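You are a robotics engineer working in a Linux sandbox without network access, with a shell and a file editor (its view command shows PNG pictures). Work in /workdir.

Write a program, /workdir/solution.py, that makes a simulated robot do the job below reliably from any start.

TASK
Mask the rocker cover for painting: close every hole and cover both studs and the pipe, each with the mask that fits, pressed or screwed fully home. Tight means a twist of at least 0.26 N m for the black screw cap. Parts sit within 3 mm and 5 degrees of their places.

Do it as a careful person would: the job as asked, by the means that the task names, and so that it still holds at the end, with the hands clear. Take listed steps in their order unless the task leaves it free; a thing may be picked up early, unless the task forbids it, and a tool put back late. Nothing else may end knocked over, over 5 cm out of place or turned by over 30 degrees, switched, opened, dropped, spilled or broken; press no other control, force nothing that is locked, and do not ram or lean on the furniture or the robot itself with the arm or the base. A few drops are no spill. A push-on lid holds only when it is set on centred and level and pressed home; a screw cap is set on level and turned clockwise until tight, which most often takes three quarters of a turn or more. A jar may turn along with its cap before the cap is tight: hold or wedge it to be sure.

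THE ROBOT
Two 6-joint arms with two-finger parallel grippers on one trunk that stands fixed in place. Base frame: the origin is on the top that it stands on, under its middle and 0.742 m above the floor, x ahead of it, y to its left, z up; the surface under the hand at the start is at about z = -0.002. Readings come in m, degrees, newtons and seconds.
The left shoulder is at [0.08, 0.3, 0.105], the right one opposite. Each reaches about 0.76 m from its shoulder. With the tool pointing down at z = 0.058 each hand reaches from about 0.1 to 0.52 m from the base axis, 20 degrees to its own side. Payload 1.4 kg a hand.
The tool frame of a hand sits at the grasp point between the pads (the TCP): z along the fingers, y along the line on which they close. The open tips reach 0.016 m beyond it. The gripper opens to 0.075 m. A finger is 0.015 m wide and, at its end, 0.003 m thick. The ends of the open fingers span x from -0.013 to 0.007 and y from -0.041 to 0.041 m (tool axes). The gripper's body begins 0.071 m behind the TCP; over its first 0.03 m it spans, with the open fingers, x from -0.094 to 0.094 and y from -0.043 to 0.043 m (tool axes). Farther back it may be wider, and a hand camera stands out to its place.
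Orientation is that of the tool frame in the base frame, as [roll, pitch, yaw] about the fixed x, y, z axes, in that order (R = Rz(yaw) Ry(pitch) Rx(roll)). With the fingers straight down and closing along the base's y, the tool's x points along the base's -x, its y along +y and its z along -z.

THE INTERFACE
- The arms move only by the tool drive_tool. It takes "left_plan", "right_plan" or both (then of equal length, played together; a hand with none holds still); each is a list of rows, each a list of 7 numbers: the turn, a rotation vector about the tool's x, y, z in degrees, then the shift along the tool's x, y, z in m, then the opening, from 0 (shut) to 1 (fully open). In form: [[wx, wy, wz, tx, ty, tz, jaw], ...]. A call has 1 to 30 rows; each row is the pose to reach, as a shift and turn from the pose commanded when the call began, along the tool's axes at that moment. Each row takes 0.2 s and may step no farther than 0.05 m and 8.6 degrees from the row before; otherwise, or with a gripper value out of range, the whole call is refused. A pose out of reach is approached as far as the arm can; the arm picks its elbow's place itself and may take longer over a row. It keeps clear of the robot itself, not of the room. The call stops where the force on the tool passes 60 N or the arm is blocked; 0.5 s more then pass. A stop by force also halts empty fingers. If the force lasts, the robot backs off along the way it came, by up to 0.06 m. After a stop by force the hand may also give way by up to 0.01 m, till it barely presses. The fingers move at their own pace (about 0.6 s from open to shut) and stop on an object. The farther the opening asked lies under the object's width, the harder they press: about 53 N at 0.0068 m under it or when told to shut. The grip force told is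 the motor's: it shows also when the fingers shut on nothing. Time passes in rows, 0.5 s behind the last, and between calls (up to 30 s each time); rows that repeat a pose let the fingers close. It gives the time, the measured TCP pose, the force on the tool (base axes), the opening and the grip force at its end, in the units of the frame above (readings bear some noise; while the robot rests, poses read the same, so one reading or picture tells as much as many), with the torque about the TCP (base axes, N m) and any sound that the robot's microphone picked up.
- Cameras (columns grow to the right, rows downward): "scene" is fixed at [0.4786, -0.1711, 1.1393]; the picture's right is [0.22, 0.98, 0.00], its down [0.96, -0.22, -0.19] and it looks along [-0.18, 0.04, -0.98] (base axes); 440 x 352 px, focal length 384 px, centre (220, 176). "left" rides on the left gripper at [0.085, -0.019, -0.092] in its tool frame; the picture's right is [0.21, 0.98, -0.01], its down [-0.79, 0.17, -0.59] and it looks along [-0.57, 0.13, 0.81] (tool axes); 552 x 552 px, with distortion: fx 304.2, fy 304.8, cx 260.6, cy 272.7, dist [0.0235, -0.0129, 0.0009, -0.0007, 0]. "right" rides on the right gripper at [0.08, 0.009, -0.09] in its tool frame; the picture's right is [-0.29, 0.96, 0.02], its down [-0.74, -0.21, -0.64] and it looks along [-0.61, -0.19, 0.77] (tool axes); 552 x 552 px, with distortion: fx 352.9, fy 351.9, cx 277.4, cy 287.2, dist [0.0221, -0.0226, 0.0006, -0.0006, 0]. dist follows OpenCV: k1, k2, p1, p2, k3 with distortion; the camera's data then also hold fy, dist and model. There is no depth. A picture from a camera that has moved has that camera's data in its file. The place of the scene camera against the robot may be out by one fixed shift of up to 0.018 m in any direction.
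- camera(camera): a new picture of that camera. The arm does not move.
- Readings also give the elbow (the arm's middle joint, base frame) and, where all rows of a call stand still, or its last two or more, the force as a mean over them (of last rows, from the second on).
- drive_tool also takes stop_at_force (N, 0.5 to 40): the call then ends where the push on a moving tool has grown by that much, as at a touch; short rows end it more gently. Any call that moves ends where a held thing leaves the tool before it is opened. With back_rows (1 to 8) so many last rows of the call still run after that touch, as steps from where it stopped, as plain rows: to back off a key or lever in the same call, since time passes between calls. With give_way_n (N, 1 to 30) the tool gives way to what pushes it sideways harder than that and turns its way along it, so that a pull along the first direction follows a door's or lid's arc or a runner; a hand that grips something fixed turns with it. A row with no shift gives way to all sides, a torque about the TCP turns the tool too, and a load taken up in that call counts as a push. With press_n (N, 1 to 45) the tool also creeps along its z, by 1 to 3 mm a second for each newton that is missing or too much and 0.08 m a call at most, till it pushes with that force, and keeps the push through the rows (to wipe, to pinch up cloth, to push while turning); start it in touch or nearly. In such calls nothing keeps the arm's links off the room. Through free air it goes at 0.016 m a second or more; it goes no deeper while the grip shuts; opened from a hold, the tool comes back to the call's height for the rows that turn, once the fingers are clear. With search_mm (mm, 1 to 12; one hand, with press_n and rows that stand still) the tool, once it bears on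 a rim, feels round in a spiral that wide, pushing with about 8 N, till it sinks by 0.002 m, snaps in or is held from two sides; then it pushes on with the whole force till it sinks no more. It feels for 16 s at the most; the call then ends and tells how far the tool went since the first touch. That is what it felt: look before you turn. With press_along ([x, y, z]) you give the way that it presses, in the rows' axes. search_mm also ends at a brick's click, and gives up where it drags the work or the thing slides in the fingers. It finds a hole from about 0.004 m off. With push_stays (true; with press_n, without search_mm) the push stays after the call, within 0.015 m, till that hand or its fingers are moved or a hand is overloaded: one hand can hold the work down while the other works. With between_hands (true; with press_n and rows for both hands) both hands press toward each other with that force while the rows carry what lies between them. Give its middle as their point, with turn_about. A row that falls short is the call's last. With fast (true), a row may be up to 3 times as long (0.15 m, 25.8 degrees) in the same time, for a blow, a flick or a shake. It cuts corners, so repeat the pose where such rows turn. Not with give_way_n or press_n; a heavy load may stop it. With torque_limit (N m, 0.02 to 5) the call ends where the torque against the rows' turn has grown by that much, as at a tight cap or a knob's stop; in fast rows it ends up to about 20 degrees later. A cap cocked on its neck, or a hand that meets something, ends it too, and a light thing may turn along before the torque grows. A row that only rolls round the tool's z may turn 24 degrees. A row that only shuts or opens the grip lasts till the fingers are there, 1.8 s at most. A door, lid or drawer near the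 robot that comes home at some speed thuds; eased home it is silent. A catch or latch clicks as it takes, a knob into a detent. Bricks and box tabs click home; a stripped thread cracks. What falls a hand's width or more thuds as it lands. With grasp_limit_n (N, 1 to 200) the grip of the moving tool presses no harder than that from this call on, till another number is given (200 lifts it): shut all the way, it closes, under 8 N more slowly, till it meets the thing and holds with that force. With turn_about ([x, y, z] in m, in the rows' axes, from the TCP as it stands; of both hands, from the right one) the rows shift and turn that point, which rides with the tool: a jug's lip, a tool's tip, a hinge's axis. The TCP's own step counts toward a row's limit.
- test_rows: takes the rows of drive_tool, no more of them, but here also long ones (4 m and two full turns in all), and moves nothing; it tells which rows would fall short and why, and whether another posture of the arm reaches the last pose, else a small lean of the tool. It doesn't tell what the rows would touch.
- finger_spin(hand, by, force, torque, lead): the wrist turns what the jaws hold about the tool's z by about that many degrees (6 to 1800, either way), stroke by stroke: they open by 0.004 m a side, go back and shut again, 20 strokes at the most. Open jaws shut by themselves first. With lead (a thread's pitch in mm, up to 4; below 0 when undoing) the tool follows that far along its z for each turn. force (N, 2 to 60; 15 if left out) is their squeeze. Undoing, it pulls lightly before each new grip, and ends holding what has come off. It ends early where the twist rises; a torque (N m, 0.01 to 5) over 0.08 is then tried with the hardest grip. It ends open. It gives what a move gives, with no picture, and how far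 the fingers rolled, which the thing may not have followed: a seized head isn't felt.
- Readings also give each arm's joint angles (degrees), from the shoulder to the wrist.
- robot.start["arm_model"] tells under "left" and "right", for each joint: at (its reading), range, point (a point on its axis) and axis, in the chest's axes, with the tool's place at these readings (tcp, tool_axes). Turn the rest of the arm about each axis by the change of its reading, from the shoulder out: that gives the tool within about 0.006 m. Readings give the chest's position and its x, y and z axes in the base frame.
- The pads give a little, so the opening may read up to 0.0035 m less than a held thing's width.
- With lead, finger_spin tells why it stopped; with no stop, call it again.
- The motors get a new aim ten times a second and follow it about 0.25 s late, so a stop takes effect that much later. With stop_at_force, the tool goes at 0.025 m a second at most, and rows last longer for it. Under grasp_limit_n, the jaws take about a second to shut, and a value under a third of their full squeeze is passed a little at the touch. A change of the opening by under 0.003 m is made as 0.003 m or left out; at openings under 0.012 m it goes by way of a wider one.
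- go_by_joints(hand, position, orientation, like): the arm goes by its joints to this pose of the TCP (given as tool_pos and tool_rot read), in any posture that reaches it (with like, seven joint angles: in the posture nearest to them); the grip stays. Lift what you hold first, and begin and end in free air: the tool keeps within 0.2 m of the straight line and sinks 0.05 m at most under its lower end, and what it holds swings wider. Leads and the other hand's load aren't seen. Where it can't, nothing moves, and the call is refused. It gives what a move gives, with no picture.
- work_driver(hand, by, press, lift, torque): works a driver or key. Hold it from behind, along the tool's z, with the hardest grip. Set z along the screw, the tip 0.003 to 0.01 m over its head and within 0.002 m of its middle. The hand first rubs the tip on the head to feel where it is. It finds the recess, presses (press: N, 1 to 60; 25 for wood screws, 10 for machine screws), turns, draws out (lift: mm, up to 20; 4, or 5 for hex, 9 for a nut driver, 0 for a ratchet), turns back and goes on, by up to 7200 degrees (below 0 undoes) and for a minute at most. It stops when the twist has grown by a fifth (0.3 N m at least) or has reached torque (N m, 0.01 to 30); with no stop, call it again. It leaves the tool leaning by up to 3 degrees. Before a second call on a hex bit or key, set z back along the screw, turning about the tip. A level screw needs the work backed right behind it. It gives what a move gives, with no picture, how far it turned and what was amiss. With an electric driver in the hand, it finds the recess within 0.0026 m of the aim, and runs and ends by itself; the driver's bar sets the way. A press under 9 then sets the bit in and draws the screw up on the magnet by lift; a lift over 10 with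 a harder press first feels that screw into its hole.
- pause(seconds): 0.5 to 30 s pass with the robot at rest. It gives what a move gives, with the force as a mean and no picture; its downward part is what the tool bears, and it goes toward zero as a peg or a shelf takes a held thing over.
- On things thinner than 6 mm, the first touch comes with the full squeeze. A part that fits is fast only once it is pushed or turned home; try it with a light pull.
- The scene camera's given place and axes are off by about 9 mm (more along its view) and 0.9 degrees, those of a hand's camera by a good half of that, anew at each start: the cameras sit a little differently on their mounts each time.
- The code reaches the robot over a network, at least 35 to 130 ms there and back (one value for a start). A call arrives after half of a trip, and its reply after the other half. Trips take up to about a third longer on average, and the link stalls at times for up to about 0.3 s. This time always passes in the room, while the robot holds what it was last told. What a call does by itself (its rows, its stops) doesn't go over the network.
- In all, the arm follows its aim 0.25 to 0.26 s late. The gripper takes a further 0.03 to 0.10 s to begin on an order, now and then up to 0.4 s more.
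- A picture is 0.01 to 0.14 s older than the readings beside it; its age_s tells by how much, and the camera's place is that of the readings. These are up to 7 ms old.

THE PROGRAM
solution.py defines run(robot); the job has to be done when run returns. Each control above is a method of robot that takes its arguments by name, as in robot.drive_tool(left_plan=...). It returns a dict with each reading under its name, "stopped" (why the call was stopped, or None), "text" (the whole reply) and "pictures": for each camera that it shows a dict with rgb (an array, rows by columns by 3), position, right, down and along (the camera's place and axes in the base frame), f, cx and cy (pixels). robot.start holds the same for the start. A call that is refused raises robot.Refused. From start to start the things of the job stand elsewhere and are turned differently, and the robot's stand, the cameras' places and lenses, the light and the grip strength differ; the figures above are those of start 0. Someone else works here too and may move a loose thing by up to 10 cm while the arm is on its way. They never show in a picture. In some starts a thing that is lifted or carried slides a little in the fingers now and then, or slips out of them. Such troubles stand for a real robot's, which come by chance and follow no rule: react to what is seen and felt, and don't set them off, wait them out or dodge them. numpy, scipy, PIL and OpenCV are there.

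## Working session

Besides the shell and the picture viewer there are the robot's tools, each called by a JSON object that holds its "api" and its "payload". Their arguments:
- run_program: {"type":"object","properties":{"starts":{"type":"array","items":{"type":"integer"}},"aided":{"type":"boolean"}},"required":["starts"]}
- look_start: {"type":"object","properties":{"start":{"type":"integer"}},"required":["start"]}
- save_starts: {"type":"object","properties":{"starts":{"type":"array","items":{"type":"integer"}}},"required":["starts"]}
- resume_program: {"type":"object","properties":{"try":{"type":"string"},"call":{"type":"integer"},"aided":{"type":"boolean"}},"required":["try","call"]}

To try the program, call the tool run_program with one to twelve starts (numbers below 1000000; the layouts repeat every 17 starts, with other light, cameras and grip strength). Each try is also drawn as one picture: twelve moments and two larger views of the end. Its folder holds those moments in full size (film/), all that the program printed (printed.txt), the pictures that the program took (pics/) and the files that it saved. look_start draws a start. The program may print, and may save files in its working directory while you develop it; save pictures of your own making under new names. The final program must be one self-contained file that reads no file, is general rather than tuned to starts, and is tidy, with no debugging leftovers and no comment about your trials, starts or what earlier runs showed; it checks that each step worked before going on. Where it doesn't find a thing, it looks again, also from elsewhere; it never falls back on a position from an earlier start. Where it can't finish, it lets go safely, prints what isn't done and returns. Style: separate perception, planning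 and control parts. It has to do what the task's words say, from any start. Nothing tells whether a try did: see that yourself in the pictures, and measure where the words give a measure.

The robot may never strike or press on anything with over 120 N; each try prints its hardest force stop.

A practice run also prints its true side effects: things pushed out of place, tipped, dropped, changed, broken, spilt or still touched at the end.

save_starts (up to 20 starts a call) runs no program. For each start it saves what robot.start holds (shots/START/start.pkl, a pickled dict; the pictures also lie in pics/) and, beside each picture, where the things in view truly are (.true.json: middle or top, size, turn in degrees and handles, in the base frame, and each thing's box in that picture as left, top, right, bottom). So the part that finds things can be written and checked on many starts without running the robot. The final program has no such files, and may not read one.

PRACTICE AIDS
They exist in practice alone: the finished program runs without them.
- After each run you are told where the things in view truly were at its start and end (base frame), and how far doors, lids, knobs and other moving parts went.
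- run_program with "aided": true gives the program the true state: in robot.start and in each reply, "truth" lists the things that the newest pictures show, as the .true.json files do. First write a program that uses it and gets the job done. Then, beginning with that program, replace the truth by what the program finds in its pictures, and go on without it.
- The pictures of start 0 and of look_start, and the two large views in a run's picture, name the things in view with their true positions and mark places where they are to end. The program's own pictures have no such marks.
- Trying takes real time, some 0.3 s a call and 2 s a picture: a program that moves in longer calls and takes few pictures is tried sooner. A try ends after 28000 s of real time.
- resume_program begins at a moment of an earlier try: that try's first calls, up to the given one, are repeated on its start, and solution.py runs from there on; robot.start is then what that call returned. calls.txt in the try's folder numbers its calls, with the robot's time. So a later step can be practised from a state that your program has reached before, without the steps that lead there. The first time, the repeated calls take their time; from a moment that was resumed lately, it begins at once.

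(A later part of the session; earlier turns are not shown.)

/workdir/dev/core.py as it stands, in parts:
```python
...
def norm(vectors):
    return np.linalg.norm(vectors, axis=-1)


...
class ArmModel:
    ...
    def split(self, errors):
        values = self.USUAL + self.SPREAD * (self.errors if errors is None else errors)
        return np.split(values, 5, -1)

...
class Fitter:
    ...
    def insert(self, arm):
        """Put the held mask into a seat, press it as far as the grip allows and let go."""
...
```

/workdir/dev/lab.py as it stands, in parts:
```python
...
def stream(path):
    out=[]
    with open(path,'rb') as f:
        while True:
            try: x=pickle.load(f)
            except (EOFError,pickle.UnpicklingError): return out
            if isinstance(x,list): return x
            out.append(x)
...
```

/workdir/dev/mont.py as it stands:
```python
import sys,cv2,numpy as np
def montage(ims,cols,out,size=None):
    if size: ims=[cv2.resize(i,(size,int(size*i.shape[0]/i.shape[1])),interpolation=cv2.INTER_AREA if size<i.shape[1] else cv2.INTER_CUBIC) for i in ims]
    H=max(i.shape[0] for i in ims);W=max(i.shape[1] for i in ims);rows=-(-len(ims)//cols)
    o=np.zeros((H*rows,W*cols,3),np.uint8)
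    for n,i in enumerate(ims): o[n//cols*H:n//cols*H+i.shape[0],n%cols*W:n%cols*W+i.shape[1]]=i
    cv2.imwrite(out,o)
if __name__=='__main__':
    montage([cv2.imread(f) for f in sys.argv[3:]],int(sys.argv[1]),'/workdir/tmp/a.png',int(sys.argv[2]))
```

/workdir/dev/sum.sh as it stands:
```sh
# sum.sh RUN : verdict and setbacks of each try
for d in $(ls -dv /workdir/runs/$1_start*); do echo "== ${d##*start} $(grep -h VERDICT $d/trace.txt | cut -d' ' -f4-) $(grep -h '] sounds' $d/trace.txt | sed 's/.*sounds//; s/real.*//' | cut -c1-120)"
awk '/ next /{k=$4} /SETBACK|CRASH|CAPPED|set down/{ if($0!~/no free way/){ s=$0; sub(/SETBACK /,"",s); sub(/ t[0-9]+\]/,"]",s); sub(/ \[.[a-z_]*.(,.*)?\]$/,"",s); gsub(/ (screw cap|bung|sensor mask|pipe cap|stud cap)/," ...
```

{"api": "run_program", "payload": {"starts": [1,4,12,15,18,19,20,22,23,30], "aided": true}}

```text
start 1: the program ran to its end; ended at 1232 s after 935 calls; force stops 0; side effects: none; picture: runs/028_start1/film.png
truly, at the start (base frame, m): blue bung middle [0.487, -0.09, 0.014], turned -9.0 degrees; blue bung middle [0.449, 0.143, 0.014], turned 108.0 degrees; blue bung middle [0.528, -0.261, 0.014], turned -144.0 degrees; blue bung middle [0.418, -0.643, 0.014], turned -14.0 degrees; yellow bung middle [0.402, 0.111, 0.006], turned -177.0 degrees; yellow bung middle [0.144, -0.271, 0.006], turned -63.0 degrees; yellow bung middle [0.355, 0.237, 0.006], turned -18.0 degrees; yellow bung middle [0.619, -0.387, 0.006], turned -64.0 degrees; green stud cap middle [0.376, -0.523, 0.029], turned 61.0 degrees; red pipe cap middle [0.325, -0.553, 0.031], turned 78.0 degrees; black screw cap middle [0.125, 0.082, 0.012], turned 33.0 degrees; orange sensor mask middle [0.51, -0.642, 0.011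], turned -72.0 degrees; mask board middle [0.279, 0.152, 0.008], turned -54.0 degrees; mask board middle [0.375, -0.494, 0.008], turned -75.0 degrees; rocker cover middle [0.319, -0.17, 0.037], turned -75.0 degrees
truly, at the end (base frame, m): blue bung middle [0.347, -0.277, 0.052], turned -35.0 degrees; blue bung middle [0.291, -0.061, 0.052], turned 106.0 degrees; blue bung middle [0.31, -0.133, 0.052], turned -102.0 degrees; blue bung middle [0.329, -0.205, 0.052], turned 44.0 degrees; yellow bung middle [0.213, -0.062, 0.05], turned 23.0 degrees; green stud cap middle [0.263, -0.107, 0.06], turned -177.0 degrees; red pipe cap middle [0.391, -0.295, 0.062], turned 122.0 degrees; black screw cap middle [0.336, -0.088, 0.064], turned 73.0 degrees; orange sensor mask middle [0.374, -0.232, 0.05], turned -76.0 degrees; mask board middle [0.375, -0.494, 0.008], turned -75.0 degrees

start 4: the program ran to its end; ended at 1095 s after 825 calls; force stops 0; side effects: none; picture: runs/028_start4/film.png
truly, at the start (base frame, m): blue bung middle [0.225, -0.44, 0.011], turned 36.0 degrees; blue bung middle [0.189, -0.624, 0.011], turned -88.0 degrees; blue bung middle [0.19, -0.07, 0.011], turned 34.0 degrees; blue bung middle [0.354, 0.086, 0.011], turned -38.0 degrees; yellow bung middle [0.208, -0.269, 0.002], turned 106.0 degrees; yellow bung middle [0.113, 0.018, 0.002], turned 151.0 degrees; yellow bung middle [0.525, -0.427, 0.002], turned -60.0 degrees; yellow bung middle [0.085, -0.055, 0.002], turned 167.0 degrees; green stud cap middle [0.392, -0.471, 0.025], turned 11.0 degrees; red pipe cap middle [0.339, 0.254, 0.028], turned 156.0 degrees; black screw cap middle [0.266, -0.514, 0.009], turned -180.0 degrees; orange sensor mask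 middle [0.541, 0.095, 0.008], turned 74.0 degrees; mask board middle [0.327, 0.19, 0.005], turned 110.0 degrees; mask board middle [0.382, -0.509, 0.005], turned 95.0 degrees; rocker cover middle [0.349, -0.159, 0.034], turned 96.0 degrees
truly, at the end (base frame, m): blue bung middle [0.354, -0.196, 0.048], turned 90.0 degrees; blue bung middle [0.346, -0.122, 0.048], turned 10.0 degrees; blue bung middle [0.362, -0.271, 0.048], turned -21.0 degrees; blue bung middle [0.338, -0.048, 0.048], turned -57.0 degrees; yellow bung middle [0.261, -0.037, 0.046], turned -12.0 degrees; yellow bung middle [0.411, -0.021, 0.046], turned 19.0 degrees; yellow bung middle [0.439, -0.281, 0.046], turned -63.0 degrees; green stud cap middle [0.397, -0.229, 0.057], turned 41.0 degrees; green stud cap middle [0.381, -0.081, 0.057], turned 163.0 degrees; red pipe cap middle [0.298, -0.024, 0.058], turned 95.0 degrees; black screw cap middle [0.321, -0.237, 0.06], turned 169.0 degrees; orange sensor mask middle [0.305, -0.089, 0.047], turned 96.0 degrees; mask board middle [0.382, -0.509, 0.005], turned 95.0 degrees

start 12: the program ran to its end; ended at 1256 s after 943 calls; force stops 0; side effects: none; picture: runs/028_start12/film.png
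truly, at the start (base frame, m): blue bung middle [0.031, -0.543, 0.015], turned -88.0 degrees; blue bung middle [0.094, -0.478, 0.015], turned -45.0 degrees; blue bung middle [0.524, 0.176, 0.015], turned -62.0 degrees; blue bung middle [0.206, 0.172, 0.015], turned 35.0 degrees; yellow bung middle [-0.029, -0.536, 0.006], turned 116.0 degrees; yellow bung middle [0.306, -0.001, 0.006], turned 92.0 degrees; yellow bung middle [0.12, -0.664, 0.005], turned -91.0 degrees; yellow bung middle [0.142, -0.14, 0.005], turned 178.0 degrees; red pipe cap middle [0.407, 0.138, 0.034], turned 63.0 degrees; black screw cap middle [0.423, -0.356, 0.013], turned 33.0 degrees; orange sensor mask middle [0.523, 0.046, 0.012], turned 159.0 degrees; rocker cover middle [0.282, -0.25, 0.041], turned 82.0 degrees; mask board middle [0.342, 0.083, 0.008], turned 81.0 degrees; mask board middle [0.276, -0.619, 0.008], turned 74.0 degrees
truly, at the end (base frame, m): blue bung middle [0.277, -0.292, 0.058], turned 5.0 degrees; blue bung middle [0.265, -0.377, 0.058], turned 19.0 degrees; blue bung middle [0.3, -0.123, 0.058], turned -105.0 degrees; blue bung middle [0.288, -0.207, 0.058], turned -24.0 degrees; yellow bung middle [0.217, -0.09, 0.056], turned 124.0 degrees; yellow bung middle [0.176, -0.386, 0.056], turned -37.0 degrees; yellow bung middle [0.389, -0.113, 0.056], turned 61.0 degrees; yellow bung middle [0.348, -0.41, 0.056], turned -120.0 degrees; green stud cap middle [0.315, -0.341, 0.068], turned -130.0 degrees; green stud cap middle [0.339, -0.171, 0.068], turned -7.0 degrees; red pipe cap middle [0.262, -0.085, 0.07], turned 18.0 degrees; black screw cap middle [0.23, -0.329, 0.072], turned 62.0 degrees; orange sensor mask middle [0.252, -0.159, 0.057], turned 84.0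 degrees; mask board middle [0.276, -0.619, 0.008], turned 74.0 degrees

start 15: the program ran to its end; ended at 1101 s after 868 calls; force stops 1, the hardest at 60 N; side effects: none; picture: runs/028_start15/film.png
truly, at the start (base frame, m): blue bung middle [0.462, -0.553, 0.017], turned -82.0 degrees; blue bung middle [0.104, -0.609, 0.017], turned -28.0 degrees; blue bung middle [0.169, 0.071, 0.017], turned -32.0 degrees; blue bung middle [0.513, 0.255, 0.017], turned -49.0 degrees; yellow bung middle [0.222, -0.478, 0.018], turned 41.0 degrees; yellow bung middle [0.298, 0.299, 0.008], turned 144.0 degrees; yellow bung middle [0.163, -0.527, 0.008], turned -154.0 degrees; yellow bung middle [0.359, 0.298, 0.008], turned 138.0 degrees; green stud cap middle [0.368, 0.24, 0.032], turned 155.0 degrees; red pipe cap middle [0.418, 0.192, 0.035], turned -40.0 degrees; black screw cap middle [0.228, -0.609, 0.015], turned 15.0 degrees; orange sensor mask middle [0.463, 0.083, 0.014], turned -177.0 degrees; mask board middle [0.356, 0.181, 0.011], turned 83.0 degrees; rocker cover middle [0.316, -0.151, 0.041], turned 83.0 degrees; mask board middle [0.275, -0.49, 0.011], turned 84.0 degrees
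truly, at the end (base frame, m): blue bung middle [0.302, -0.269, 0.056], turned -73.0 degrees; blue bung middle [0.32, -0.113, 0.056], turned 94.0 degrees; blue bung middle [0.311, -0.191, 0.056], turned -80.0 degrees; blue bung middle [0.329, -0.035, 0.057], turned -91.0 degrees; yellow bung middle [0.41, -0.025, 0.054], turned 89.0 degrees; yellow bung middle [0.253, -0.006, 0.054], turned -90.0 degrees; red pipe cap middle [0.294, -0.001, 0.067], turned -79.0 degrees; black screw cap middle [0.268, -0.225, 0.069], turned 134.0 degrees; orange sensor mask middle [0.286, -0.069, 0.055], turned 84.0 degrees; mask board middle [0.276, -0.488, 0.011], turned 84.0 degrees

start 18: the program ran to its end; ended at 1408 s after 1044 calls; force stops 0; side effects: none; picture: runs/028_start18/film.png
truly, at the start (base frame, m): blue bung middle [0.487, -0.09, 0.014], turned -9.0 degrees; blue bung middle [0.449, 0.143, 0.014], turned 108.0 degrees; blue bung middle [0.528, -0.261, 0.014], turned -144.0 degrees; blue bung middle [0.418, -0.643, 0.014], turned -14.0 degrees; yellow bung middle [0.403, 0.11, 0.006], turned -177.0 degrees; yellow bung middle [0.143, -0.271, 0.006], turned -63.0 degrees; yellow bung middle [0.355, 0.237, 0.006], turned -18.0 degrees; yellow bung middle [0.619, -0.387, 0.006], turned -64.0 degrees; green stud cap middle [0.376, -0.523, 0.029], turned 61.0 degrees; red pipe cap middle [0.325, -0.553, 0.031], turned 78.0 degrees; black screw cap middle [0.125, 0.082, 0.012], turned 33.0 degrees; orange sensor mask middle [0.51, -0.642, 0.011], turned -72.0 degrees; mask board middle [0.279, 0.152, 0.008], turned -54.0 degrees; mask board middle [0.375, -0.494, 0.008], turned -75.0 degrees; rocker cover middle [0.319, -0.17,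 0.037], turned -75.0 degrees
truly, at the end (base frame, m): blue bung middle [0.347, -0.277, 0.052], turned -36.0 degrees; blue bung middle [0.291, -0.061, 0.052], turned 94.0 degrees; blue bung middle [0.328, -0.205, 0.052], turned -133.0 degrees; blue bung middle [0.309, -0.133, 0.052], turned 63.0 degrees; yellow bung middle [0.213, -0.062, 0.05], turned -82.0 degrees; green stud cap middle [0.262, -0.107, 0.06], turned 131.0 degrees; red pipe cap middle [0.39, -0.295, 0.062], turned 120.0 degrees; black screw cap middle [0.335, -0.088, 0.064], turned 72.0 degrees; orange sensor mask middle [0.373, -0.232, 0.05], turned -75.0 degrees; mask board middle [0.375, -0.494, 0.008], turned -75.0 degrees

start 19: the program ran to its end; ended at 1170 s after 819 calls; force stops 1, the hardest at 60 N; side effects: none; picture: runs/028_start19/film.png
truly, at the start (base frame, m): blue bung middle [0.607, -0.457, 0.011], turned -56.0 degrees; blue bung middle [0.126, 0.183, 0.011], turned 97.0 degrees; blue bung middle [0.576, 0.116, 0.011], turned 171.0 degrees; yellow bung middle [0.496, -0.196, 0.002], turned -37.0 degrees; yellow bung middle [0.195, 0.207, 0.002], turned 125.0 degrees; yellow bung middle [0.505, -0.331, 0.002], turned 110.0 degrees; yellow bung middle [0.229, 0.039, 0.002], turned 175.0 degrees; green stud cap middle [0.355, 0.345, 0.027], turned 35.0 degrees; green stud cap middle [0.345, -0.316, 0.027], turned -169.0 degrees; red pipe cap middle [0.41, -0.327, 0.03], turned 155.0 degrees; black screw cap middle [0.212, -0.292, 0.009], turned 13.0 degrees; orange sensor mask middle [0.36, 0.428, 0.008], turned -136.0 degrees; mask board middle [0.353, 0.309, 0.005], turned 93.0 degrees; mask board middle [0.363, -0.37, 0.005], turned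 82.0 degrees; rocker cover middle [0.354, -0.047, 0.036], turned 90.0 degrees
truly, at the end (base frame, m): blue bung middle [0.354, -0.17, 0.052], turned 170.0 degrees; blue bung middle [0.354, -0.088, 0.052], turned 29.0 degrees; blue bung middle [0.353, -0.006, 0.052], turned 73.0 degrees; blue bung middle [0.353, 0.077, 0.052], turned 144.0 degrees; yellow bung middle [0.27, 0.097, 0.05], turned -117.0 degrees; yellow bung middle [0.436, 0.098, 0.05], turned 38.0 degrees; green stud cap middle [0.396, 0.036, 0.062], turned 61.0 degrees; red pipe cap middle [0.312, 0.107, 0.064], turned -178.0 degrees; black screw cap middle [0.314, -0.129, 0.066], turned 87.0 degrees; orange sensor mask middle [0.312, 0.035, 0.051], turned 90.0 degrees; mask board middle [0.363, -0.37, 0.005], turned 82.0 degrees; mask board middle [0.353, 0.309, 0.005], turned 93.0 degrees

start 20: the program ran to its end; ended at 1048 s after 801 calls; force stops 0; side effects: none; picture: runs/028_start20/film.png
truly, at the start (base frame, m): blue bung middle [0.191, -0.038, 0.01], turned -10.0 degrees; blue bung middle [0.34, -0.379, 0.01], turned 156.0 degrees; blue bung middle [0.219, 0.218, 0.01], turned 6.0 degrees; blue bung middle [0.209, 0.438, 0.01], turned 142.0 degrees; yellow bung middle [0.476, -0.141, 0.001], turned 23.0 degrees; yellow bung middle [0.481, 0.565, 0.001], turned 132.0 degrees; yellow bung middle [0.466, -0.362, 0.001], turned -132.0 degrees; yellow bung middle [0.484, 0.509, 0.001], turned 146.0 degrees; green stud cap middle [0.415, -0.204, 0.025], turned -166.0 degrees; green stud cap middle [0.432, 0.47, 0.025], turned -148.0 degrees; red pipe cap middle [0.482, 0.434, 0.028], turned -99.0 degrees; black screw cap middle [0.485, -0.083, 0.008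], turned 158.0 degrees; orange sensor mask middle [0.597, 0.203, 0.007], turned 81.0 degrees; mask board middle [0.428, -0.263, 0.004], turned 86.0 degrees; mask board middle [0.419, 0.412, 0.004], turned 78.0 degrees; rocker cover middle [0.37, 0.108, 0.034], turned 82.0 degrees
truly, at the end (base frame, m): blue bung middle [0.387, 0.225, 0.05], turned 41.0 degrees; blue bung middle [0.353, -0.009, 0.049], turned -147.0 degrees; blue bung middle [0.376, 0.147, 0.05], turned 9.0 degrees; blue bung middle [0.364, 0.069, 0.05], turned 83.0 degrees; yellow bung middle [0.311, 0.256, 0.048], turned 45.0 degrees; yellow bung middle [0.468, 0.233, 0.047], turned 60.0 degrees; green stud cap middle [0.422, 0.18, 0.059], turned -172.0 degrees; red pipe cap middle [0.352, 0.26, 0.06], turned -126.0 degrees; black screw cap middle [0.321, 0.036, 0.062], turned 73.0 degrees; orange sensor mask middle [0.342, 0.192, 0.048], turned 83.0 degrees

start 22: the program ran to its end; ended at 1039 s after 794 calls; force stops 1, the hardest at 60 N; side effects: none; picture: runs/028_start22/film.png
truly, at the start (base frame, m): blue bung middle [0.601, -0.336, 0.012], turned 42.0 degrees; blue bung middle [0.328, -0.601, 0.014], turned -76.0 degrees; blue bung middle [0.37, 0.3, 0.012], turned 158.0 degrees; blue bung middle [0.513, 0.133, 0.012], turned -160.0 degrees; yellow bung middle [0.464, -0.512, 0.002], turned -48.0 degrees; yellow bung middle [0.543, -0.206, 0.002], turned 71.0 degrees; yellow bung middle [0.619, -0.223, 0.002], turned -26.0 degrees; yellow bung middle [0.162, 0.256, 0.002], turned -91.0 degrees; green stud cap middle [0.292, -0.47, 0.028], turned -10.0 degrees; green stud cap middle [0.326, 0.214, 0.028], turned 2.0 degrees; red pipe cap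 middle [0.38, 0.231, 0.031], turned 37.0 degrees; black screw cap middle [0.2, -0.35, 0.01], turned -143.0 degrees; orange sensor mask middle [0.113, 0.062, 0.008], turned -56.0 degrees; mask board middle [0.288, -0.514, 0.005], turned 104.0 degrees; mask board middle [0.315, 0.181, 0.005], turned 97.0 degrees; rocker cover middle [0.339, -0.163, 0.037], turned 96.0 degrees
truly, at the end (base frame, m): blue bung middle [0.351, -0.288, 0.054], turned 78.0 degrees; blue bung middle [0.343, -0.204, 0.054], turned 18.0 degrees; blue bung middle [0.335, -0.12, 0.054], turned 100.0 degrees; blue bung middle [0.327, -0.037, 0.054], turned 171.0 degrees; yellow bung middle [0.438, -0.301, 0.052], turned -16.0 degrees; yellow bung middle [0.24, -0.024, 0.052], turned 18.0 degrees; yellow bung middle [0.41, -0.008, 0.052], turned -18.0 degrees; yellow bung middle [0.268, -0.317, 0.052], turned -17.0 degrees; green stud cap middle [0.375, -0.074, 0.064], turned -33.0 degrees; red pipe cap middle [0.282, -0.009, 0.065], turned 0.0 degrees; black screw cap middle [0.306, -0.25, 0.068], turned -159.0 degrees; orange sensor mask middle [0.289, -0.082, 0.052], turned 95.0 degrees; mask board middle [0.288, -0.514, 0.005], turned 104.0 degrees

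start 23: the program ran to its end; ended at 1542 s after 1186 calls; force stops 0; side effects: none; picture: runs/028_start23/film.png
truly, at the start (base frame, m): blue bung middle [0.099, -0.139, 0.012], turned -95.0 degrees; blue bung middle [0.122, -0.22, 0.012], turned -128.0 degrees; blue bung middle [0.147, 0.176, 0.012], turned -73.0 degrees; blue bung middle [0.472, 0.263, 0.012], turned -87.0 degrees; yellow bung middle [0.362, -0.431, 0.003], turned -135.0 degrees; yellow bung middle [0.294, 0.471, 0.003], turned 117.0 degrees; yellow bung middle [0.208, -0.352, 0.003], turned -166.0 degrees; yellow bung middle [0.345, 0.254, 0.003], turned -12.0 degrees; green stud cap middle [0.324, -0.285, 0.027], turned -61.0 degrees; green stud cap middle [0.333, 0.374, 0.027], turned 145.0 degrees; red pipe cap middle [0.364, 0.401, 0.03], turned -25.0 degrees; black screw cap middle [0.45, -0.406, 0.01], turned 119.0 degrees; orange sensor mask middle [0.524, 0.175, 0.009], turned -129.0 degrees; mask board middle [0.329, 0.347, 0.006], turned 92.0 degrees; mask board middle [0.325, -0.348, 0.006], turned 95.0 degrees; rocker cover middle [0.32, -0.012, 0.036], turned 90.0 degrees
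truly, at the end (base frame, m): blue bung middle [0.318, -0.13, 0.051], turned -135.0 degrees; blue bung middle [0.318, -0.051, 0.051], turned 170.0 degrees; blue bung middle [0.319, 0.028, 0.051], turned -45.0 degrees; blue bung middle [0.319, 0.107, 0.051], turned -128.0 degrees; yellow bung middle [0.398, -0.15, 0.049], turned -4.0 degrees; yellow bung middle [0.399, 0.126, 0.049], turned -70.0 degrees; yellow bung middle [0.238, -0.149, 0.049], turned 112.0 degrees; yellow bung middle [0.24, 0.127, 0.049], turned -165.0 degrees; green stud cap middle [0.36, -0.091, 0.061], turned -29.0 degrees; green stud cap middle [0.361, 0.067, 0.061], turned 100.0 degrees; red pipe cap middle [0.28, 0.137, 0.062], turned -97.0 degrees; black screw cap middle [0.28, -0.09, 0.064], turned -109.0 degrees; orange sensor mask middle [0.28, 0.068, 0.05], turned 89.0 degrees; mask board middle [0.329, 0.347, 0.006], turned 92.0 degrees; mask board middle [0.325, -0.348, 0.006], turned 95.0 degrees

start 30: the program ran to its end; ended at 1119 s after 817 calls; force stops 0; side effects: none; picture: runs/028_start30/film.png
truly, at the start (base frame, m): blue bung middle [0.564, -0.158, 0.014], turned -134.0 degrees; blue bung middle [0.192, -0.42, 0.014], turned -14.0 degrees; blue bung middle [0.132, 0.174, 0.014], turned -165.0 degrees; blue bung middle [0.491, 0.011, 0.014], turned 16.0 degrees; yellow bung middle [0.346, -0.608, 0.005], turned -147.0 degrees; yellow bung middle [0.407, 0.193, 0.005], turned 25.0 degrees; yellow bung middle [0.407, -0.631, 0.005], turned -31.0 degrees; yellow bung middle [0.237, 0.059, 0.005], turned 95.0 degrees; green stud cap middle [0.379, -0.492, 0.029], turned -74.0 degrees; red pipe cap middle [0.348, -0.519, 0.031], turned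 160.0 degrees; black screw cap middle [0.517, -0.454, 0.012], turned 12.0 degrees; orange sensor mask middle [0.135, -0.099, 0.011], turned 27.0 degrees; mask board middle [0.28, 0.168, 0.007], turned -84.0 degrees; mask board middle [0.378, -0.453, 0.007], turned -74.0 degrees; rocker cover middle [0.322, -0.159, 0.038], turned 99.0 degrees
truly, at the end (base frame, m): blue bung middle [0.34, -0.274, 0.053], turned -158.0 degrees; blue bung middle [0.328, -0.197, 0.053], turned 42.0 degrees; blue bung middle [0.316, -0.12, 0.053], turned 160.0 degrees; blue bung middle [0.304, -0.043, 0.053], turned -5.0 degrees; yellow bung middle [0.223, -0.036, 0.051], turned -32.0 degrees; yellow bung middle [0.379, -0.012, 0.051], turned 3.0 degrees; yellow bung middle [0.42, -0.282, 0.051], turned -74.0 degrees; green stud cap middle [0.351, -0.076, 0.062], turned -42.0 degrees; red pipe cap middle [0.261, -0.021, 0.063], turned -138.0 degrees; black screw cap middle [0.296, -0.242, 0.065], turned 104.0 degrees; orange sensor mask middle [0.272, -0.088, 0.052], turned 97.0 degrees; mask board middle [0.378, -0.453, 0.007], turned -74.0 degrees
```

```bash
cd /workdir; cp -r src tmp/src_028; cp dev/core.py tmp/core_028.py; sh dev/sum.sh 028
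```

```text
== 1 0 t=1223 bla+0.1 blu+0.2 blu+0.2 blu+0.2 blu+0.2 ora-0.6 red-1.0 gre-0.2 gre-0.2 yel+0.1 yel+0.1 yel+0.1 yel+0.1  [] 
[860] yellow it is not offered as planned; 
== 4 0 t=1084 bla-0.1 blu+0.1 blu+0.1 blu+0.1 blu+0.1 ora+0.2 red-1.1 gre+0.7 gre+0.7 yel-0.0 yel-0.0 yel-0.0 yel-0.0  [] 
[319] green absent; [615] black it has turned in the fingers; 
== 12 0 t=1225 bla-0.3 blu-0.4 blu-0.4 blu-0.4 blu-0.4 ora-0.1 red-1.2 gre-0.0 gre-0.0 yel-0.3 yel-0.3 yel-0.3 yel-0.3  [] 
[482] orange the fingers did not close on it as planned; 
== 15 0 t=1091 bla-0.2 blu-0.4 blu-0.4 blu-0.4 blu+0.6 ora-0.3 red-1.2 gre+0.7 gre+0.7 yel-0.5 yel-0.5 yel-0.5 yel-0.5  [] 
[320] blue absent; [432] set down orange [176.1 1.9 14.0]; 
== 18 0 t=1398 bla+0.2 blu+0.3 blu+0.3 blu+0.3 blu+0.3 ora-0.6 red-0.9 gre-0.1 gre-0.1 yel+0.2 yel+0.2 yel+0.2 yel+0.2  [] 
== 19 0 t=1152 bla+0.4 blu-0.2 blu-0.2 blu-0.2 blu-0.2 ora+0.0 red-0.6 gre+0.5 gre+0.5 yel-0.2 yel-0.2 yel-0.2 yel-0.2  [] 
== 20 0 t=1037 bla-0.5 blu-0.7 blu+0.3 blu+0.3 blu+0.3 ora-0.5 red-1.6 gre+0.4 gre+0.4 yel+0.3 yel+0.3 yel-0.7 yel+0.3  [] 
[90] black absent; [338] green the fingers did not close on it as planned; [341] green absent; 
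== 22 0 t=1029 bla+0.6 blu+0.4 blu+0.4 blu+0.4 blu+0.4 ora-0.4 red-1.3 gre+0.9 gre+0.9 yel+0.5 yel+0.5 yel+0.5 yel+0.5  [] 
== 23 0 t=1526 bla-0.6 blu-0.8 blu-0.8 blu-0.8 blu-0.8 ora-0.6 red-1.6 gre+0.3 gre+0.3 yel-0.8 yel-0.8 yel-0.8 yel-0.8  [] 
[337] blue the arm fell short; [530] blue the arm fell short; [1070] blue the arm fell short; 
== 30 0 t=1107 bla-0.7 blu-0.0 blu-0.0 blu-0.0 blu-0.0 ora+0.1 red-1.7 gre+0.2 gre+0.2 yel-0.1 yel-0.1 yel-0.1 yel-0.1  [] 
[489] green stopped in row 6 (right hand): the held thing left the too; [750] set down yellow [108.4 19.4 7.7]; 
```

```bash
cd /workdir && cat > dev/moves.py <<'E'
# things that changed place with no hand near
import sys; sys.path.insert(0,'/workdir/dev')
from lab import *
import glob
for run in sum((sorted(glob.glob(f'/workdir/runs/{a}_start*')) for a in sys.argv[1:]),[]):
    L=stream(run+'/log.pkl'); known=[]; out=[]; tcps=[]
    for n,(name,k,r) in enumerate(L):
        if 'left_tool_pos' in r: tcps+=[r['left_tool_pos'],r['right_tool_pos']]
        for t in r.get('truth') or []:
            p=np.array(t['centre']); same=[x for x in known if x[0]==t['name']]
            if any(norm(x[1]-p)<.012 for x in same): continue
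            cap={'blue bung':4,'yellow bung':4,'green stud cap':2,'mask board':2}.get(t['name'],1)
            if len(same)>=cap and p[2]<.05 and norm(np.array(tcps)-p).min()>.04: out.append(f"[{n}] {t['name'].split()[0]} {min(norm(x[1]-p) for x in same)*100:.0f}cm")
            known.append((t['name'],p))
    print(run.split('/')[-1],out,[(n,r['heard']) for n,(_,_,r) in enumerate(L) if r.get('heard') not in(None,'snap')])
E
python3 dev/moves.py 024 026 028 | cut -c1-250; grep -h "screw " runs/028_start*/trace.txt | grep -v "black" | awk '{n=NF; if ($n ~ /\/0\.[4-9]|\/1/) print}' | cut -c1-200
```

```text
024_start0 ['[359] blue 6cm', '[506] red 24cm'] []
024_start1 ['[793] green 8cm'] []
024_start2 [] []
024_start3 ['[621] orange 7cm'] []
024_start4 ['[514] red 14cm'] []
024_start5 [] []
024_start6 ['[649] yellow 18cm', '[650] yellow 1cm'] [(649, 'thud, thud')]
024_start7 ['[337] blue 8cm'] []
024_start8 [] []
026_start0 [] []
026_start10 ['[216] blue 10cm'] []
026_start11 [] []
026_start13 [] []
026_start14 ['[569] green 6cm'] []
026_start16 [] []
026_start4 ['[268] blue 10cm', '[487] black 13cm'] []
026_start7 [] []
026_start8 [] []
026_start9 ['[165] blue 6cm'] []
028_start1 [] []
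028_start12 [] []
028_start15 ['[319] blue 8cm'] []
028_start18 [] []
028_start19 [] []
028_start20 ['[323] green 5cm', '[325] green 4cm'] []
028_start22 [] []
028_start23 [] []
028_start30 [] []
028_start4 ['[318] green 6cm'] []
[264] screw 16.5/0.19 19.5/0.25 22.5/0.31 25.5/0.32 28.5/0.37 31.5/0.4 34.5/0.37 37.5/0.73
[310] screw 152/0.18 154/0.24 158/0.27 160/0.34 164/0.38 166/0.34 170/0.53
[226] screw 106/0.12 114/0.18 117/0.23 120/0.27 123/0.26 126/0.28 129/0.52
[251] screw 9/0.16 16.5/0.2 19.5/0.26 22.5/0.27 25.5/0.35 28.5/0.36 31.5/0.36 34.5/0.38 37.5/0.85
[243] screw 3/0.23 6/0.28 9/0.31 12/0.35 15/0.36 18/0.62
[525] screw 114/0.14/snap 122/0.21/snap 124/0.21/snap 128/0.22/snap 130/0.23/snap 134/0.56/snap
[240] screw 39/0.19 42/0.18 45/0.19 48/0.19 51/0.25 54/0.26 57/0.45 60/0.87
[228] screw 16.5/0.12 24/0.29 27/0.25 30/0.35 33/0.32 36/0.35 39/0.38 42/0.61
[246] screw 136/0.17 140/0.22 142/0.21 146/0.25 148/0.28 152/0.3 154/0.29 158/0.82
[769] screw 69/0.24 72/0.28 75/0.29 78/0.38 81/0.42 84/0.43 87/0.42 90/0.46 93/0.93
```

```bash
cd /workdir && ls && cat dev/build.sh && wc -l src/*.py && cat src/00_geometry.py src/05_dev.py src/10_models.py
```

```text
dev
pics
runs
shots
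solution.py
src
start0
tmp
#!/bin/sh
# build.sh            -> dev/core.py (for experiments)
# build.sh final      -> also solution.py, without the DEV lines
cd /workdir; cat src/*.py > dev/core.py
if [ "$1" = final ]; then grep -v '# DEV$' dev/core.py > solution.py; fi
   231 src/00_geometry.py
     3 src/05_dev.py
   176 src/10_models.py
   338 src/20_views.py
   396 src/25_masks.py
   274 src/27_bench.py
   116 src/30_planning.py
   280 src/35_grasps.py
   222 src/40_control.py
   234 src/50_task.py
   446 src/55_job.py
  2716 total
"""Mask a rocker cover for painting with two soft six-joint arms.

Lengths are in metres and angles in radians. Poses are 4 x 4 matrices. The world frame lies
close to the robot's base frame, but is level and has z = 0 on the bench.
"""
import contextlib
import copy
import itertools
from dataclasses import dataclass, field, replace

import cv2
import numpy as np
from scipy.spatial import ConvexHull
from scipy.spatial.transform import Rotation

MM = 0.001
DEG = np.pi / 180
UP = np.array([0.0, 0.0, 1.0])
HANDS = ("left", "right")


# ======================================================================================
# Geometry
# ======================================================================================

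def shift(x=0.0, y=0.0, z=0.0):
    """Translation; the arguments may be arrays."""
    pose = np.tile(np.eye(4), np.broadcast(x, y, z).shape + (1, 1))
    pose[..., 0, 3], pose[..., 1, 3], pose[..., 2, 3] = x, y, z
    return pose


def turn(axis, angle):
    """Rotation about "x", "y" or "z"; the angle may be an array."""
    i, j = {"x": (1, 2), "y": (2, 0), "z": (0, 1)}[axis]
    pose = np.tile(np.eye(4), np.shape(angle) + (1, 1))
    pose[..., i, i] = pose[..., j, j] = np.cos(angle)
    pose[..., j, i], pose[..., i, j] = np.sin(angle), -np.sin(angle)
    return pose


def to_pose(twist):
    """Pose from a shift and a rotation vector."""
    twist = np.array(twist, float)
    pose = shift(*np.moveaxis(twist[..., :3], -1, 0))
    rotation = Rotation.from_rotvec(twist[..., 3:].reshape(-1, 3)).as_matrix()
    pose[..., :3, :3] = rotation.reshape(twist.shape[:-1] + (3, 3))
    return pose


def to_twist(pose):
    """Shift and rotation vector of a pose."""
    rotation = Rotation.from_matrix(pose[..., :3, :3].reshape(-1, 3, 3)).as_rotvec()
    return np.concatenate([pose[..., :3, 3], rotation.reshape(pose.shape[:-2] + (3,))], -1)


def inverse(pose):
    return np.linalg.inv(pose)


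def apply(pose, points):
    """Points (n x 3) moved by one pose or by each of several."""
    return points @ np.swapaxes(pose[..., :3, :3], -1, -2) + pose[..., None, :3, 3]


def turned_about(pose, point, rotation):
    """The pose after a turn, given as a rotation vector, about a point."""
    return shift(*point) @ to_pose(np.r_[0, 0, 0, rotation]) @ shift(*-point) @ pose


def norm(vectors):
    return np.linalg.norm(vectors, axis=-1)


def unit(vectors):
    return vectors / np.maximum(norm(vectors), 1e-12)[..., None]


def angle_between(a, b):
    return np.arccos(np.clip(np.sum(unit(a) * unit(b), -1), -1, 1))


def circle(radius, count):
    angles = np.arange(count) * 2 * np.pi / count
    return radius * np.c_[np.cos(angles), np.sin(angles)]


def block(pose, half_x, half_y, top, rounding=0.0):
    """An obstacle that stands on the bench."""
    return pose[0, 3], pose[1, 3], pose[0, 0], pose[1, 0], half_x, half_y, top, rounding


def column(point, radius, top):
    return block(shift(*point[:2]), radius, radius, top, radius)


def block_distances(blocks, points):
    """Distances (... x blocks) beside and above each block."""
    x, y, cos, sin, half_x, half_y, top, rounding = np.array(blocks, np.float32).T
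    points = points.astype(np.float32)
    dx, dy = points[..., :1] - x, points[..., 1:2] - y
    a, b = np.abs(cos * dx + sin * dy) + (rounding - half_x), np.abs(cos * dy - sin * dx) + (rounding - half_y)
    return corner_distance(a, b) - rounding, points[..., 2:3] - top


def corner_distance(a, b):
    return np.where((a > 0) & (b > 0), np.sqrt(a * a + b * b), np.maximum(a, b))


def free_distance(blocks, points):
    """Distance of points from the blocks and the bench."""
    return np.minimum(corner_distance(*block_distances(blocks, points)).min(-1), points[..., 2])


def top_under(blocks, point, margin):
    """Height of the highest block within `margin` beside a point."""
    return np.max(np.array(blocks)[:, 6], where=block_distances(blocks, point)[0] < margin, initial=0.0)


def in_sight(blocks, eyes, target, margin):
    """Whether nothing comes within `margin` of the lines of sight; near the target less will do."""
    steps = np.arange(15 * MM, 0.15, 10 * MM)
    gaps = corner_distance(*block_distances(blocks, target + unit(eyes - target)[:, None] * steps[:, None]))
    return (gaps.min(2) > margin * np.minimum(steps / (50 * MM) - 0.4, 1)).all(1)


def block_corners(blocks):
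    return np.array([[(x + a * cos - b * sin, y + a * sin + b * cos, z)
                      for a, b, z in itertools.product((-half_x, half_x), (-half_y, half_y), (0, top))]
                     for x, y, cos, sin, half_x, half_y, top, _ in blocks])


def depth_among(blocks, points):
    """How far points lie inside the smallest convex area that holds the blocks."""
    sides = ConvexHull(np.vstack(block_corners(blocks))[:, :2]).equations
    return -(points[..., :2] @ sides[:, :2].T + sides[:, 2]).max(-1)


def moved_balls(poses, balls):
    centres = apply(poses, balls[:, :3])
    return np.concatenate([centres, np.broadcast_to(balls[:, 3:], centres.shape[:-1] + (1,))], -1)


def ball_gaps(first, second):
    """Least gap between two sets of balls."""
    a, b = first[..., :3], second[..., :3]
    squares = (a * a).sum(-1)[..., None] + (b * b).sum(-1)[..., None, :] - 2 * a @ np.swapaxes(b, -1, -2)
    return (np.sqrt(np.abs(squares)) - first[..., 3:] - second[..., None, :, 3]).min((-1, -2))


# ======================================================================================
# The arms' nominal kinematics
# ======================================================================================

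SHOULDER_OFFSET, UPPER_ARM, FOREARM, WRIST = 0.02, 0.264, 0.25224, 0.074
FOREARM_BEND = -13.76 * DEG
TCP_OFFSET = np.array([0.044, 0.0, 0.1663])
JOINT_LOW = np.array([-146, -88, 2, -88, -88, -118]) * DEG
JOINT_HIGH = np.array([146, 118, 175, 88, 88, 118]) * DEG
JOINT_STIFFNESS = np.array([80.0, 80.0, 80.0, 10.0, 10.0, 10.0])
FULL_OPENING = 0.075


def link_frames(q):
    """Frames of shoulder, elbow, wrist pitch, wrist centre and tool, from the arm's root."""
    q = np.moveaxis(q, -1, 0)
    shoulder = turn("z", q[0]) @ shift(SHOULDER_OFFSET) @ turn("y", q[1])
    elbow = shoulder @ shift(z=UPPER_ARM) @ turn("y", q[2] + FOREARM_BEND)
    pitch = elbow @ shift(z=FOREARM) @ turn("y", q[3] - FOREARM_BEND)
    wrist = pitch @ shift(z=WRIST) @ turn("x", q[4])
    return shoulder, elbow, pitch, wrist, wrist @ turn("z", q[5]) @ shift(*TCP_OFFSET)


def forward(q):
    return link_frames(q)[-1]


def solve_joints(tool):
    """Joint angles that give these tool poses; NaN where the arm is too short."""
    wrist = tool[..., :3, 3] - tool[..., :3, :3] @ TCP_OFFSET
    yaw = np.arctan2(wrist[..., 1], wrist[..., 0])
    local = turn("z", -yaw) @ tool
    pitch = np.arctan2(local[..., 0, 2], local[..., 2, 2]) % (2 * np.pi)
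    swing = -np.arcsin(np.clip(local[..., 1, 2], -1, 1))
    roll = np.arctan2(local[..., 1, 0], local[..., 1, 1])
    out = norm(wrist[..., :2]) - SHOULDER_OFFSET - WRIST * np.sin(pitch)
    up = wrist[..., 2] - WRIST * np.cos(pitch)
    cosine = (out ** 2 + up ** 2 - UPPER_ARM ** 2 - FOREARM ** 2) / (2 * UPPER_ARM * FOREARM)
    bend = np.arccos(np.where(np.abs(cosine) < 1, cosine, np.nan))
    lift = np.arctan2(out, up) - np.arctan2(FOREARM * np.sin(bend), UPPER_ARM + FOREARM * np.cos(bend))
    elbow = bend - FOREARM_BEND
    return np.stack([yaw, lift, elbow, pitch - lift - elbow, swing, roll], -1)


def wrist_radius(q):
    """How far the wrist lies ahead of the arm's upright axis."""
    slopes = np.cumsum(q[..., 1:4], -1) + [0, FOREARM_BEND, 0]
    return SHOULDER_OFFSET + np.sin(slopes) @ [UPPER_ARM, FOREARM, WRIST]


def joint_room(q):
    """Angle left to a joint's limit, a stretched elbow or a wrist over the root; negative if out of reach."""
    room = np.minimum(np.minimum(q - JOINT_LOW, JOINT_HIGH - q).min(-1), (wrist_radius(q) - 40 * MM) / UPPER_ARM)
    return np.nan_to_num(np.minimum(room, (q[..., 2] + FOREARM_BEND - 15 * DEG) / 2), nan=-1.0)


def reading_doubt(q):
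    """How much farther than usual the tool may lie from its reading, which is poor near singular postures."""
    steadiness = np.cos(q[..., 4]) / np.maximum(np.abs(np.cos(q[..., 1:4].sum(-1))), np.cos(q[..., 4]))
    return 22 * MM * np.clip(1 - wrist_radius(q) * steadiness / 0.14, 0, 1)


def jacobian(q, point=np.zeros(3)):
    """Motion of a point of the tool, and the tool's turn, for each joint, in the root's axes."""
    shoulder, elbow, pitch, wrist, tool = link_frames(q)
    tip = apply(tool, point[None])[0]
    axes = np.array([UP, shoulder[:3, 1], elbow[:3, 1], pitch[:3, 1], wrist[:3, 0], wrist[:3, 2]])
    origins = np.array([np.zeros(3)] + [frame[:3, 3] for frame in (shoulder, elbow, pitch, wrist, wrist)])
    return np.vstack([np.cross(axes, tip - origins).T, axes.T])


def gravity_torques(q):
    """Rough torque of the arm's own weight about each joint, in N m."""
    pitch = q[..., 1:4].sum(-1)
    wrist = (0.95 + 0.5 * np.cos(q[..., 4])) * np.sin(pitch)
    elbow = wrist + 4.7 * np.sin(q[..., 1] + q[..., 2] + FOREARM_BEND)
    shoulder = elbow + 7.6 * np.sin(q[..., 1])
    swing = 0.5 * np.cos(pitch) * np.sin(q[..., 4])
    return np.stack([0 * pitch, shoulder, elbow, wrist, swing, 0 * pitch], -1)


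def trace(*items): TRACE[0](*items)  # DEV
TRACE = [print]  # DEV
VERBOSE = []  # DEV
# ======================================================================================
# Models of the things and of the robot (figures in millimetres at nominal size)
# ======================================================================================

def lathe(*rings, x=0.0, count=24):
    """Corners of a convex round solid, from (radius, height) pairs."""
    return MM * np.vstack([np.c_[circle(r, count) + [x, 0], np.full(count, z)] for r, z in rings])


def bar(length, width, low, high, bevel):
    """Corners of a block with bevelled edges."""
    x, y = length / 2, width / 2
    corners = [(x - bevel, y - bevel, high)]
    corners += [(x - a, y - b, z) for z in (low, high - bevel) for a, b in ((bevel, 0), (0, bevel))]
    return MM * np.vstack([np.array(corners) * [a, b, 1] for a in (-1, 1) for b in (-1, 1)])


# Dark openings as x, y, height above the bench and radius.
COVER_HOLES = MM * np.array(
    [(x, 0, 56, 11.7) for x in (-120, -40, 40, 120)]
    + [(-80, 39, 65, 13.7), (70, 40, 53.3, 8.8), (94, 40, 53.3, 2.7), (150, 40, 77, 4.8)]
    + [(x, y, 53, 3.9) for x in (-140, 140) for y in (-81, 81)])
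BOARD_HOLES = MM * np.array([(-48, 57, 22, 11.7), (8, 57, 22, 11.7), (-48, 0, 22, 3.9), (-4, 0, 22, 3.9),
                             (-11, -54, 22, 13.7), (-27, -54, 22, 8.8)])
BRASS = ((150, 40, 66), (-214, 0, 9), (214, 0, 9))


# A mask is gripped across its top, across its foot, or lengthwise by both ends.
TOP, FOOT, ENDS = range(3)


@dataclass(frozen=True)
class Hold:
    """A place to grip a mask: its middle, and the width across it for each closing direction."""
    middle: np.ndarray
    widths: tuple
    part: int


@dataclass(frozen=True, eq=False)
class Kind:
    """A kind of mask. Its frame has the origin at the leading end and z toward the handle."""
    name: str
    colour: str
    plug: list
    head: list
    holds: tuple
    depth: float
    is_round: bool = True
    is_keyed: bool = False
    is_screwed: bool = False

    @property
    def solids(self):
        return self.plug + self.head

    @property
    def points(self):
        return np.vstack(self.solids)

    @property
    def height(self):
        return self.points[:, 2].max()

    @property
    def width(self):
        return 2 * norm(self.points[:, :2]).max()

    @property
    def middle(self):
        return UP * self.height / 2

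    @property
    def tip(self):
        """Middle of the end that meets the seat first."""
        return self.solids[0].mean(0) * [1, 1, 0]

    @property
    def radius(self):
        return norm(self.points - self.middle).max()

    @property
    def balls(self):
        return np.array([(*self.middle, self.radius)])

    @property
    def area(self):
        """Rough area of its outline from a slanting view."""
        slanted = apply(turn("x", 45 * DEG), self.points)[:, :2].astype(np.float32)
        return 0.9 * cv2.contourArea(cv2.convexHull(slanted))

    def scaled(self, scale):
        holds = tuple(Hold(hold.middle * scale, tuple((spin, width * scale) for spin, width in hold.widths),
                           hold.part) for hold in self.holds)
        plug, head = ([solid * scale for solid in solids] for solids in (self.plug, self.head))
        return replace(self, plug=plug, head=head, holds=holds, depth=self.depth * scale)


def round_hold(height, width, part, x=0.0):
    return Hold(MM * np.array([x, 0, height]), tuple((a * DEG, width * MM) for a in range(0, 360, 10)), part)


def bar_hold(height, length, width):
    widths = tuple((a * DEG, (length if a % 180 else width) * MM) for a in range(0, 360, 90))
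    return Hold(MM * height * UP, widths, TOP)


def sensor_plate(low, high):
    return np.vstack([lathe((radius, low), (radius, high), x=end * (26 - radius)) + [0, side * (14 - radius) * MM, 0]
                      for end, radius in ((-1, 7), (1, 12.4)) for side in (-1, 1)])


# The wide holes are closed first, so that nothing small can fall into them.
KINDS = (
    Kind("black screw cap", "black", [lathe((12.8, 0), (12.8, 10))], [lathe((20.5, 10), (20.5, 16)), bar(37, 11, 16, 31, 1.5)],
         (bar_hold(24.5, 37, 11), round_hold(2, 26, FOOT)), 10 * MM, is_round=False, is_screwed=True),
    Kind("blue bung", "blue", [lathe((9.3, 0), (11.4, 16))], [lathe((16, 16), (16, 19)), lathe((7.5, 19), (7.5, 34), (6.5, 35))],
         (round_hold(27.5, 15, TOP), round_hold(7.5, 21, FOOT)), 16 * MM),
    Kind("orange sensor mask", "warm", [lathe((7.5, 0), (8.3, 1.5), (8.3, 13), x=-10), lathe((2, 6), (2.3, 13), x=14, count=8)],
         [sensor_plate(13, 17), bar(30, 12, 17, 32, 1.5)],
         (bar_hold(25.5, 30, 12), round_hold(5, 16.6, FOOT, x=-10)), 13 * MM, is_round=False, is_keyed=True),
    Kind("red pipe cap", "warm", [], [lathe((10.5, 0), (10.5, 25), (8.5, 27))],
         (round_hold(19, 21, TOP), round_hold(5, 21, FOOT)), 21 * MM),
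    Kind("green stud cap", "green", [], [lathe((6.5, 0), (6.5, 20), (4.5, 22))],
         (round_hold(16, 13, TOP), round_hold(3, 13, FOOT)), 18 * MM),
    Kind("yellow bung", "yellow", [lathe((2.9, 0), (3.75, 6.5), (3.9, 14))], [lathe((8.5, 14), (8.5, 16.8)), lathe((6, 16.8), (6, 33))],
         (round_hold(25.5, 12, TOP), round_hold(6, 7.5, FOOT)), 14 * MM),
)

# For each of these kinds, the mouths of its seats on the cover.
SEATS = (
    [(-80, 39, 65)],
    [(x, 0, 56) for x in (-120, -40, 40, 120)],
    [(80, 40, 53.3)],
    [(150, 40, 77)],
    [(-80, -42, 73.5), (80, -42, 73.5)],
    [(x, y, 53) for x in (-140, 140) for y in (-81, 81)],
)

ARM_ROOTS = {"left": shift(0.06, 0.3, 0.105), "right": shift(0.06, -0.3, 0.105)}
INWARD = {"left": -1.0, "right": 1.0}
FINGER_APEX = MM * np.array([5.0, 1.6, 16.0])
PAD_MIDDLE = MM * np.array([1.0, 0.0, 10.0])

# Sections of a finger: z, lowest x, highest x and thickness.
FINGER_SECTIONS = MM * np.array([(16, -3, 6, 3), (0, -19, 7, 6), (-22, -43, 7, 11), (-50, -90, 7, 27)])


def stand_blocks(bases):
    """The arms' base plates and feet, and the trunk between them."""
    trunk = np.mean([base[:3, 3] for base in bases], 0) - [0.065, 0, 0]
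    return ([block(base, 0.04, 0.105, 0.02) for base in bases] + [column(base[:3, 3], 0.05, 0.11) for base in bases]
            + [column(trunk, 0.052, 0.07), column(trunk, 0.03, 1.0)])


def gripper_solids(opening):
    """Convex solids of the fingers and the gripper's body in the tool frame."""
    rings = [np.array([(x, y, z) for x in (low, high) for y in (opening / 2, opening / 2 + thickness)])
             for z, low, high, thickness in FINGER_SECTIONS]
    body = MM * np.array(list(itertools.product((-94, 9), (-60, 60), (-85, -50))))
    return [np.vstack(pair) * [1, side, 1] for pair in zip(rings, rings[1:]) for side in (-1, 1)] + [body]


def hand_balls(opening, eye):
    """Balls (x, y, z, radius) that fill the hand, in the tool frame; `eye` is its camera's place."""
    balls = []
    for z in MM * np.array([14.5, 10, 5, -1, -8, -16, -25, -35, -45]):
        low, high, thickness = (np.interp(-z, -FINGER_SECTIONS[:, 0], column) for column in FINGER_SECTIONS.T[1:])
        radius = thickness / 2
        for x in np.linspace(low + radius, high - radius, 2 if z > 0 else 3):
            balls += [(x, side * (opening / 2 + radius), z, radius) for side in (-1, 1)]
    balls += [MM * np.array([x, y, -68, 23]) for x in (-80, -44, -8) for y in (-32, 0, 32)]
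    balls += [MM * np.array(ball) for ball in ((-44, 0, -110, 38), (-44, 0, -160, 44), (10, 0, -100, 18), (45, 0, -100, 18))]
    return np.array(balls + [(*(eye + [8 * MM, 0, -8 * MM]), 30 * MM)])
```

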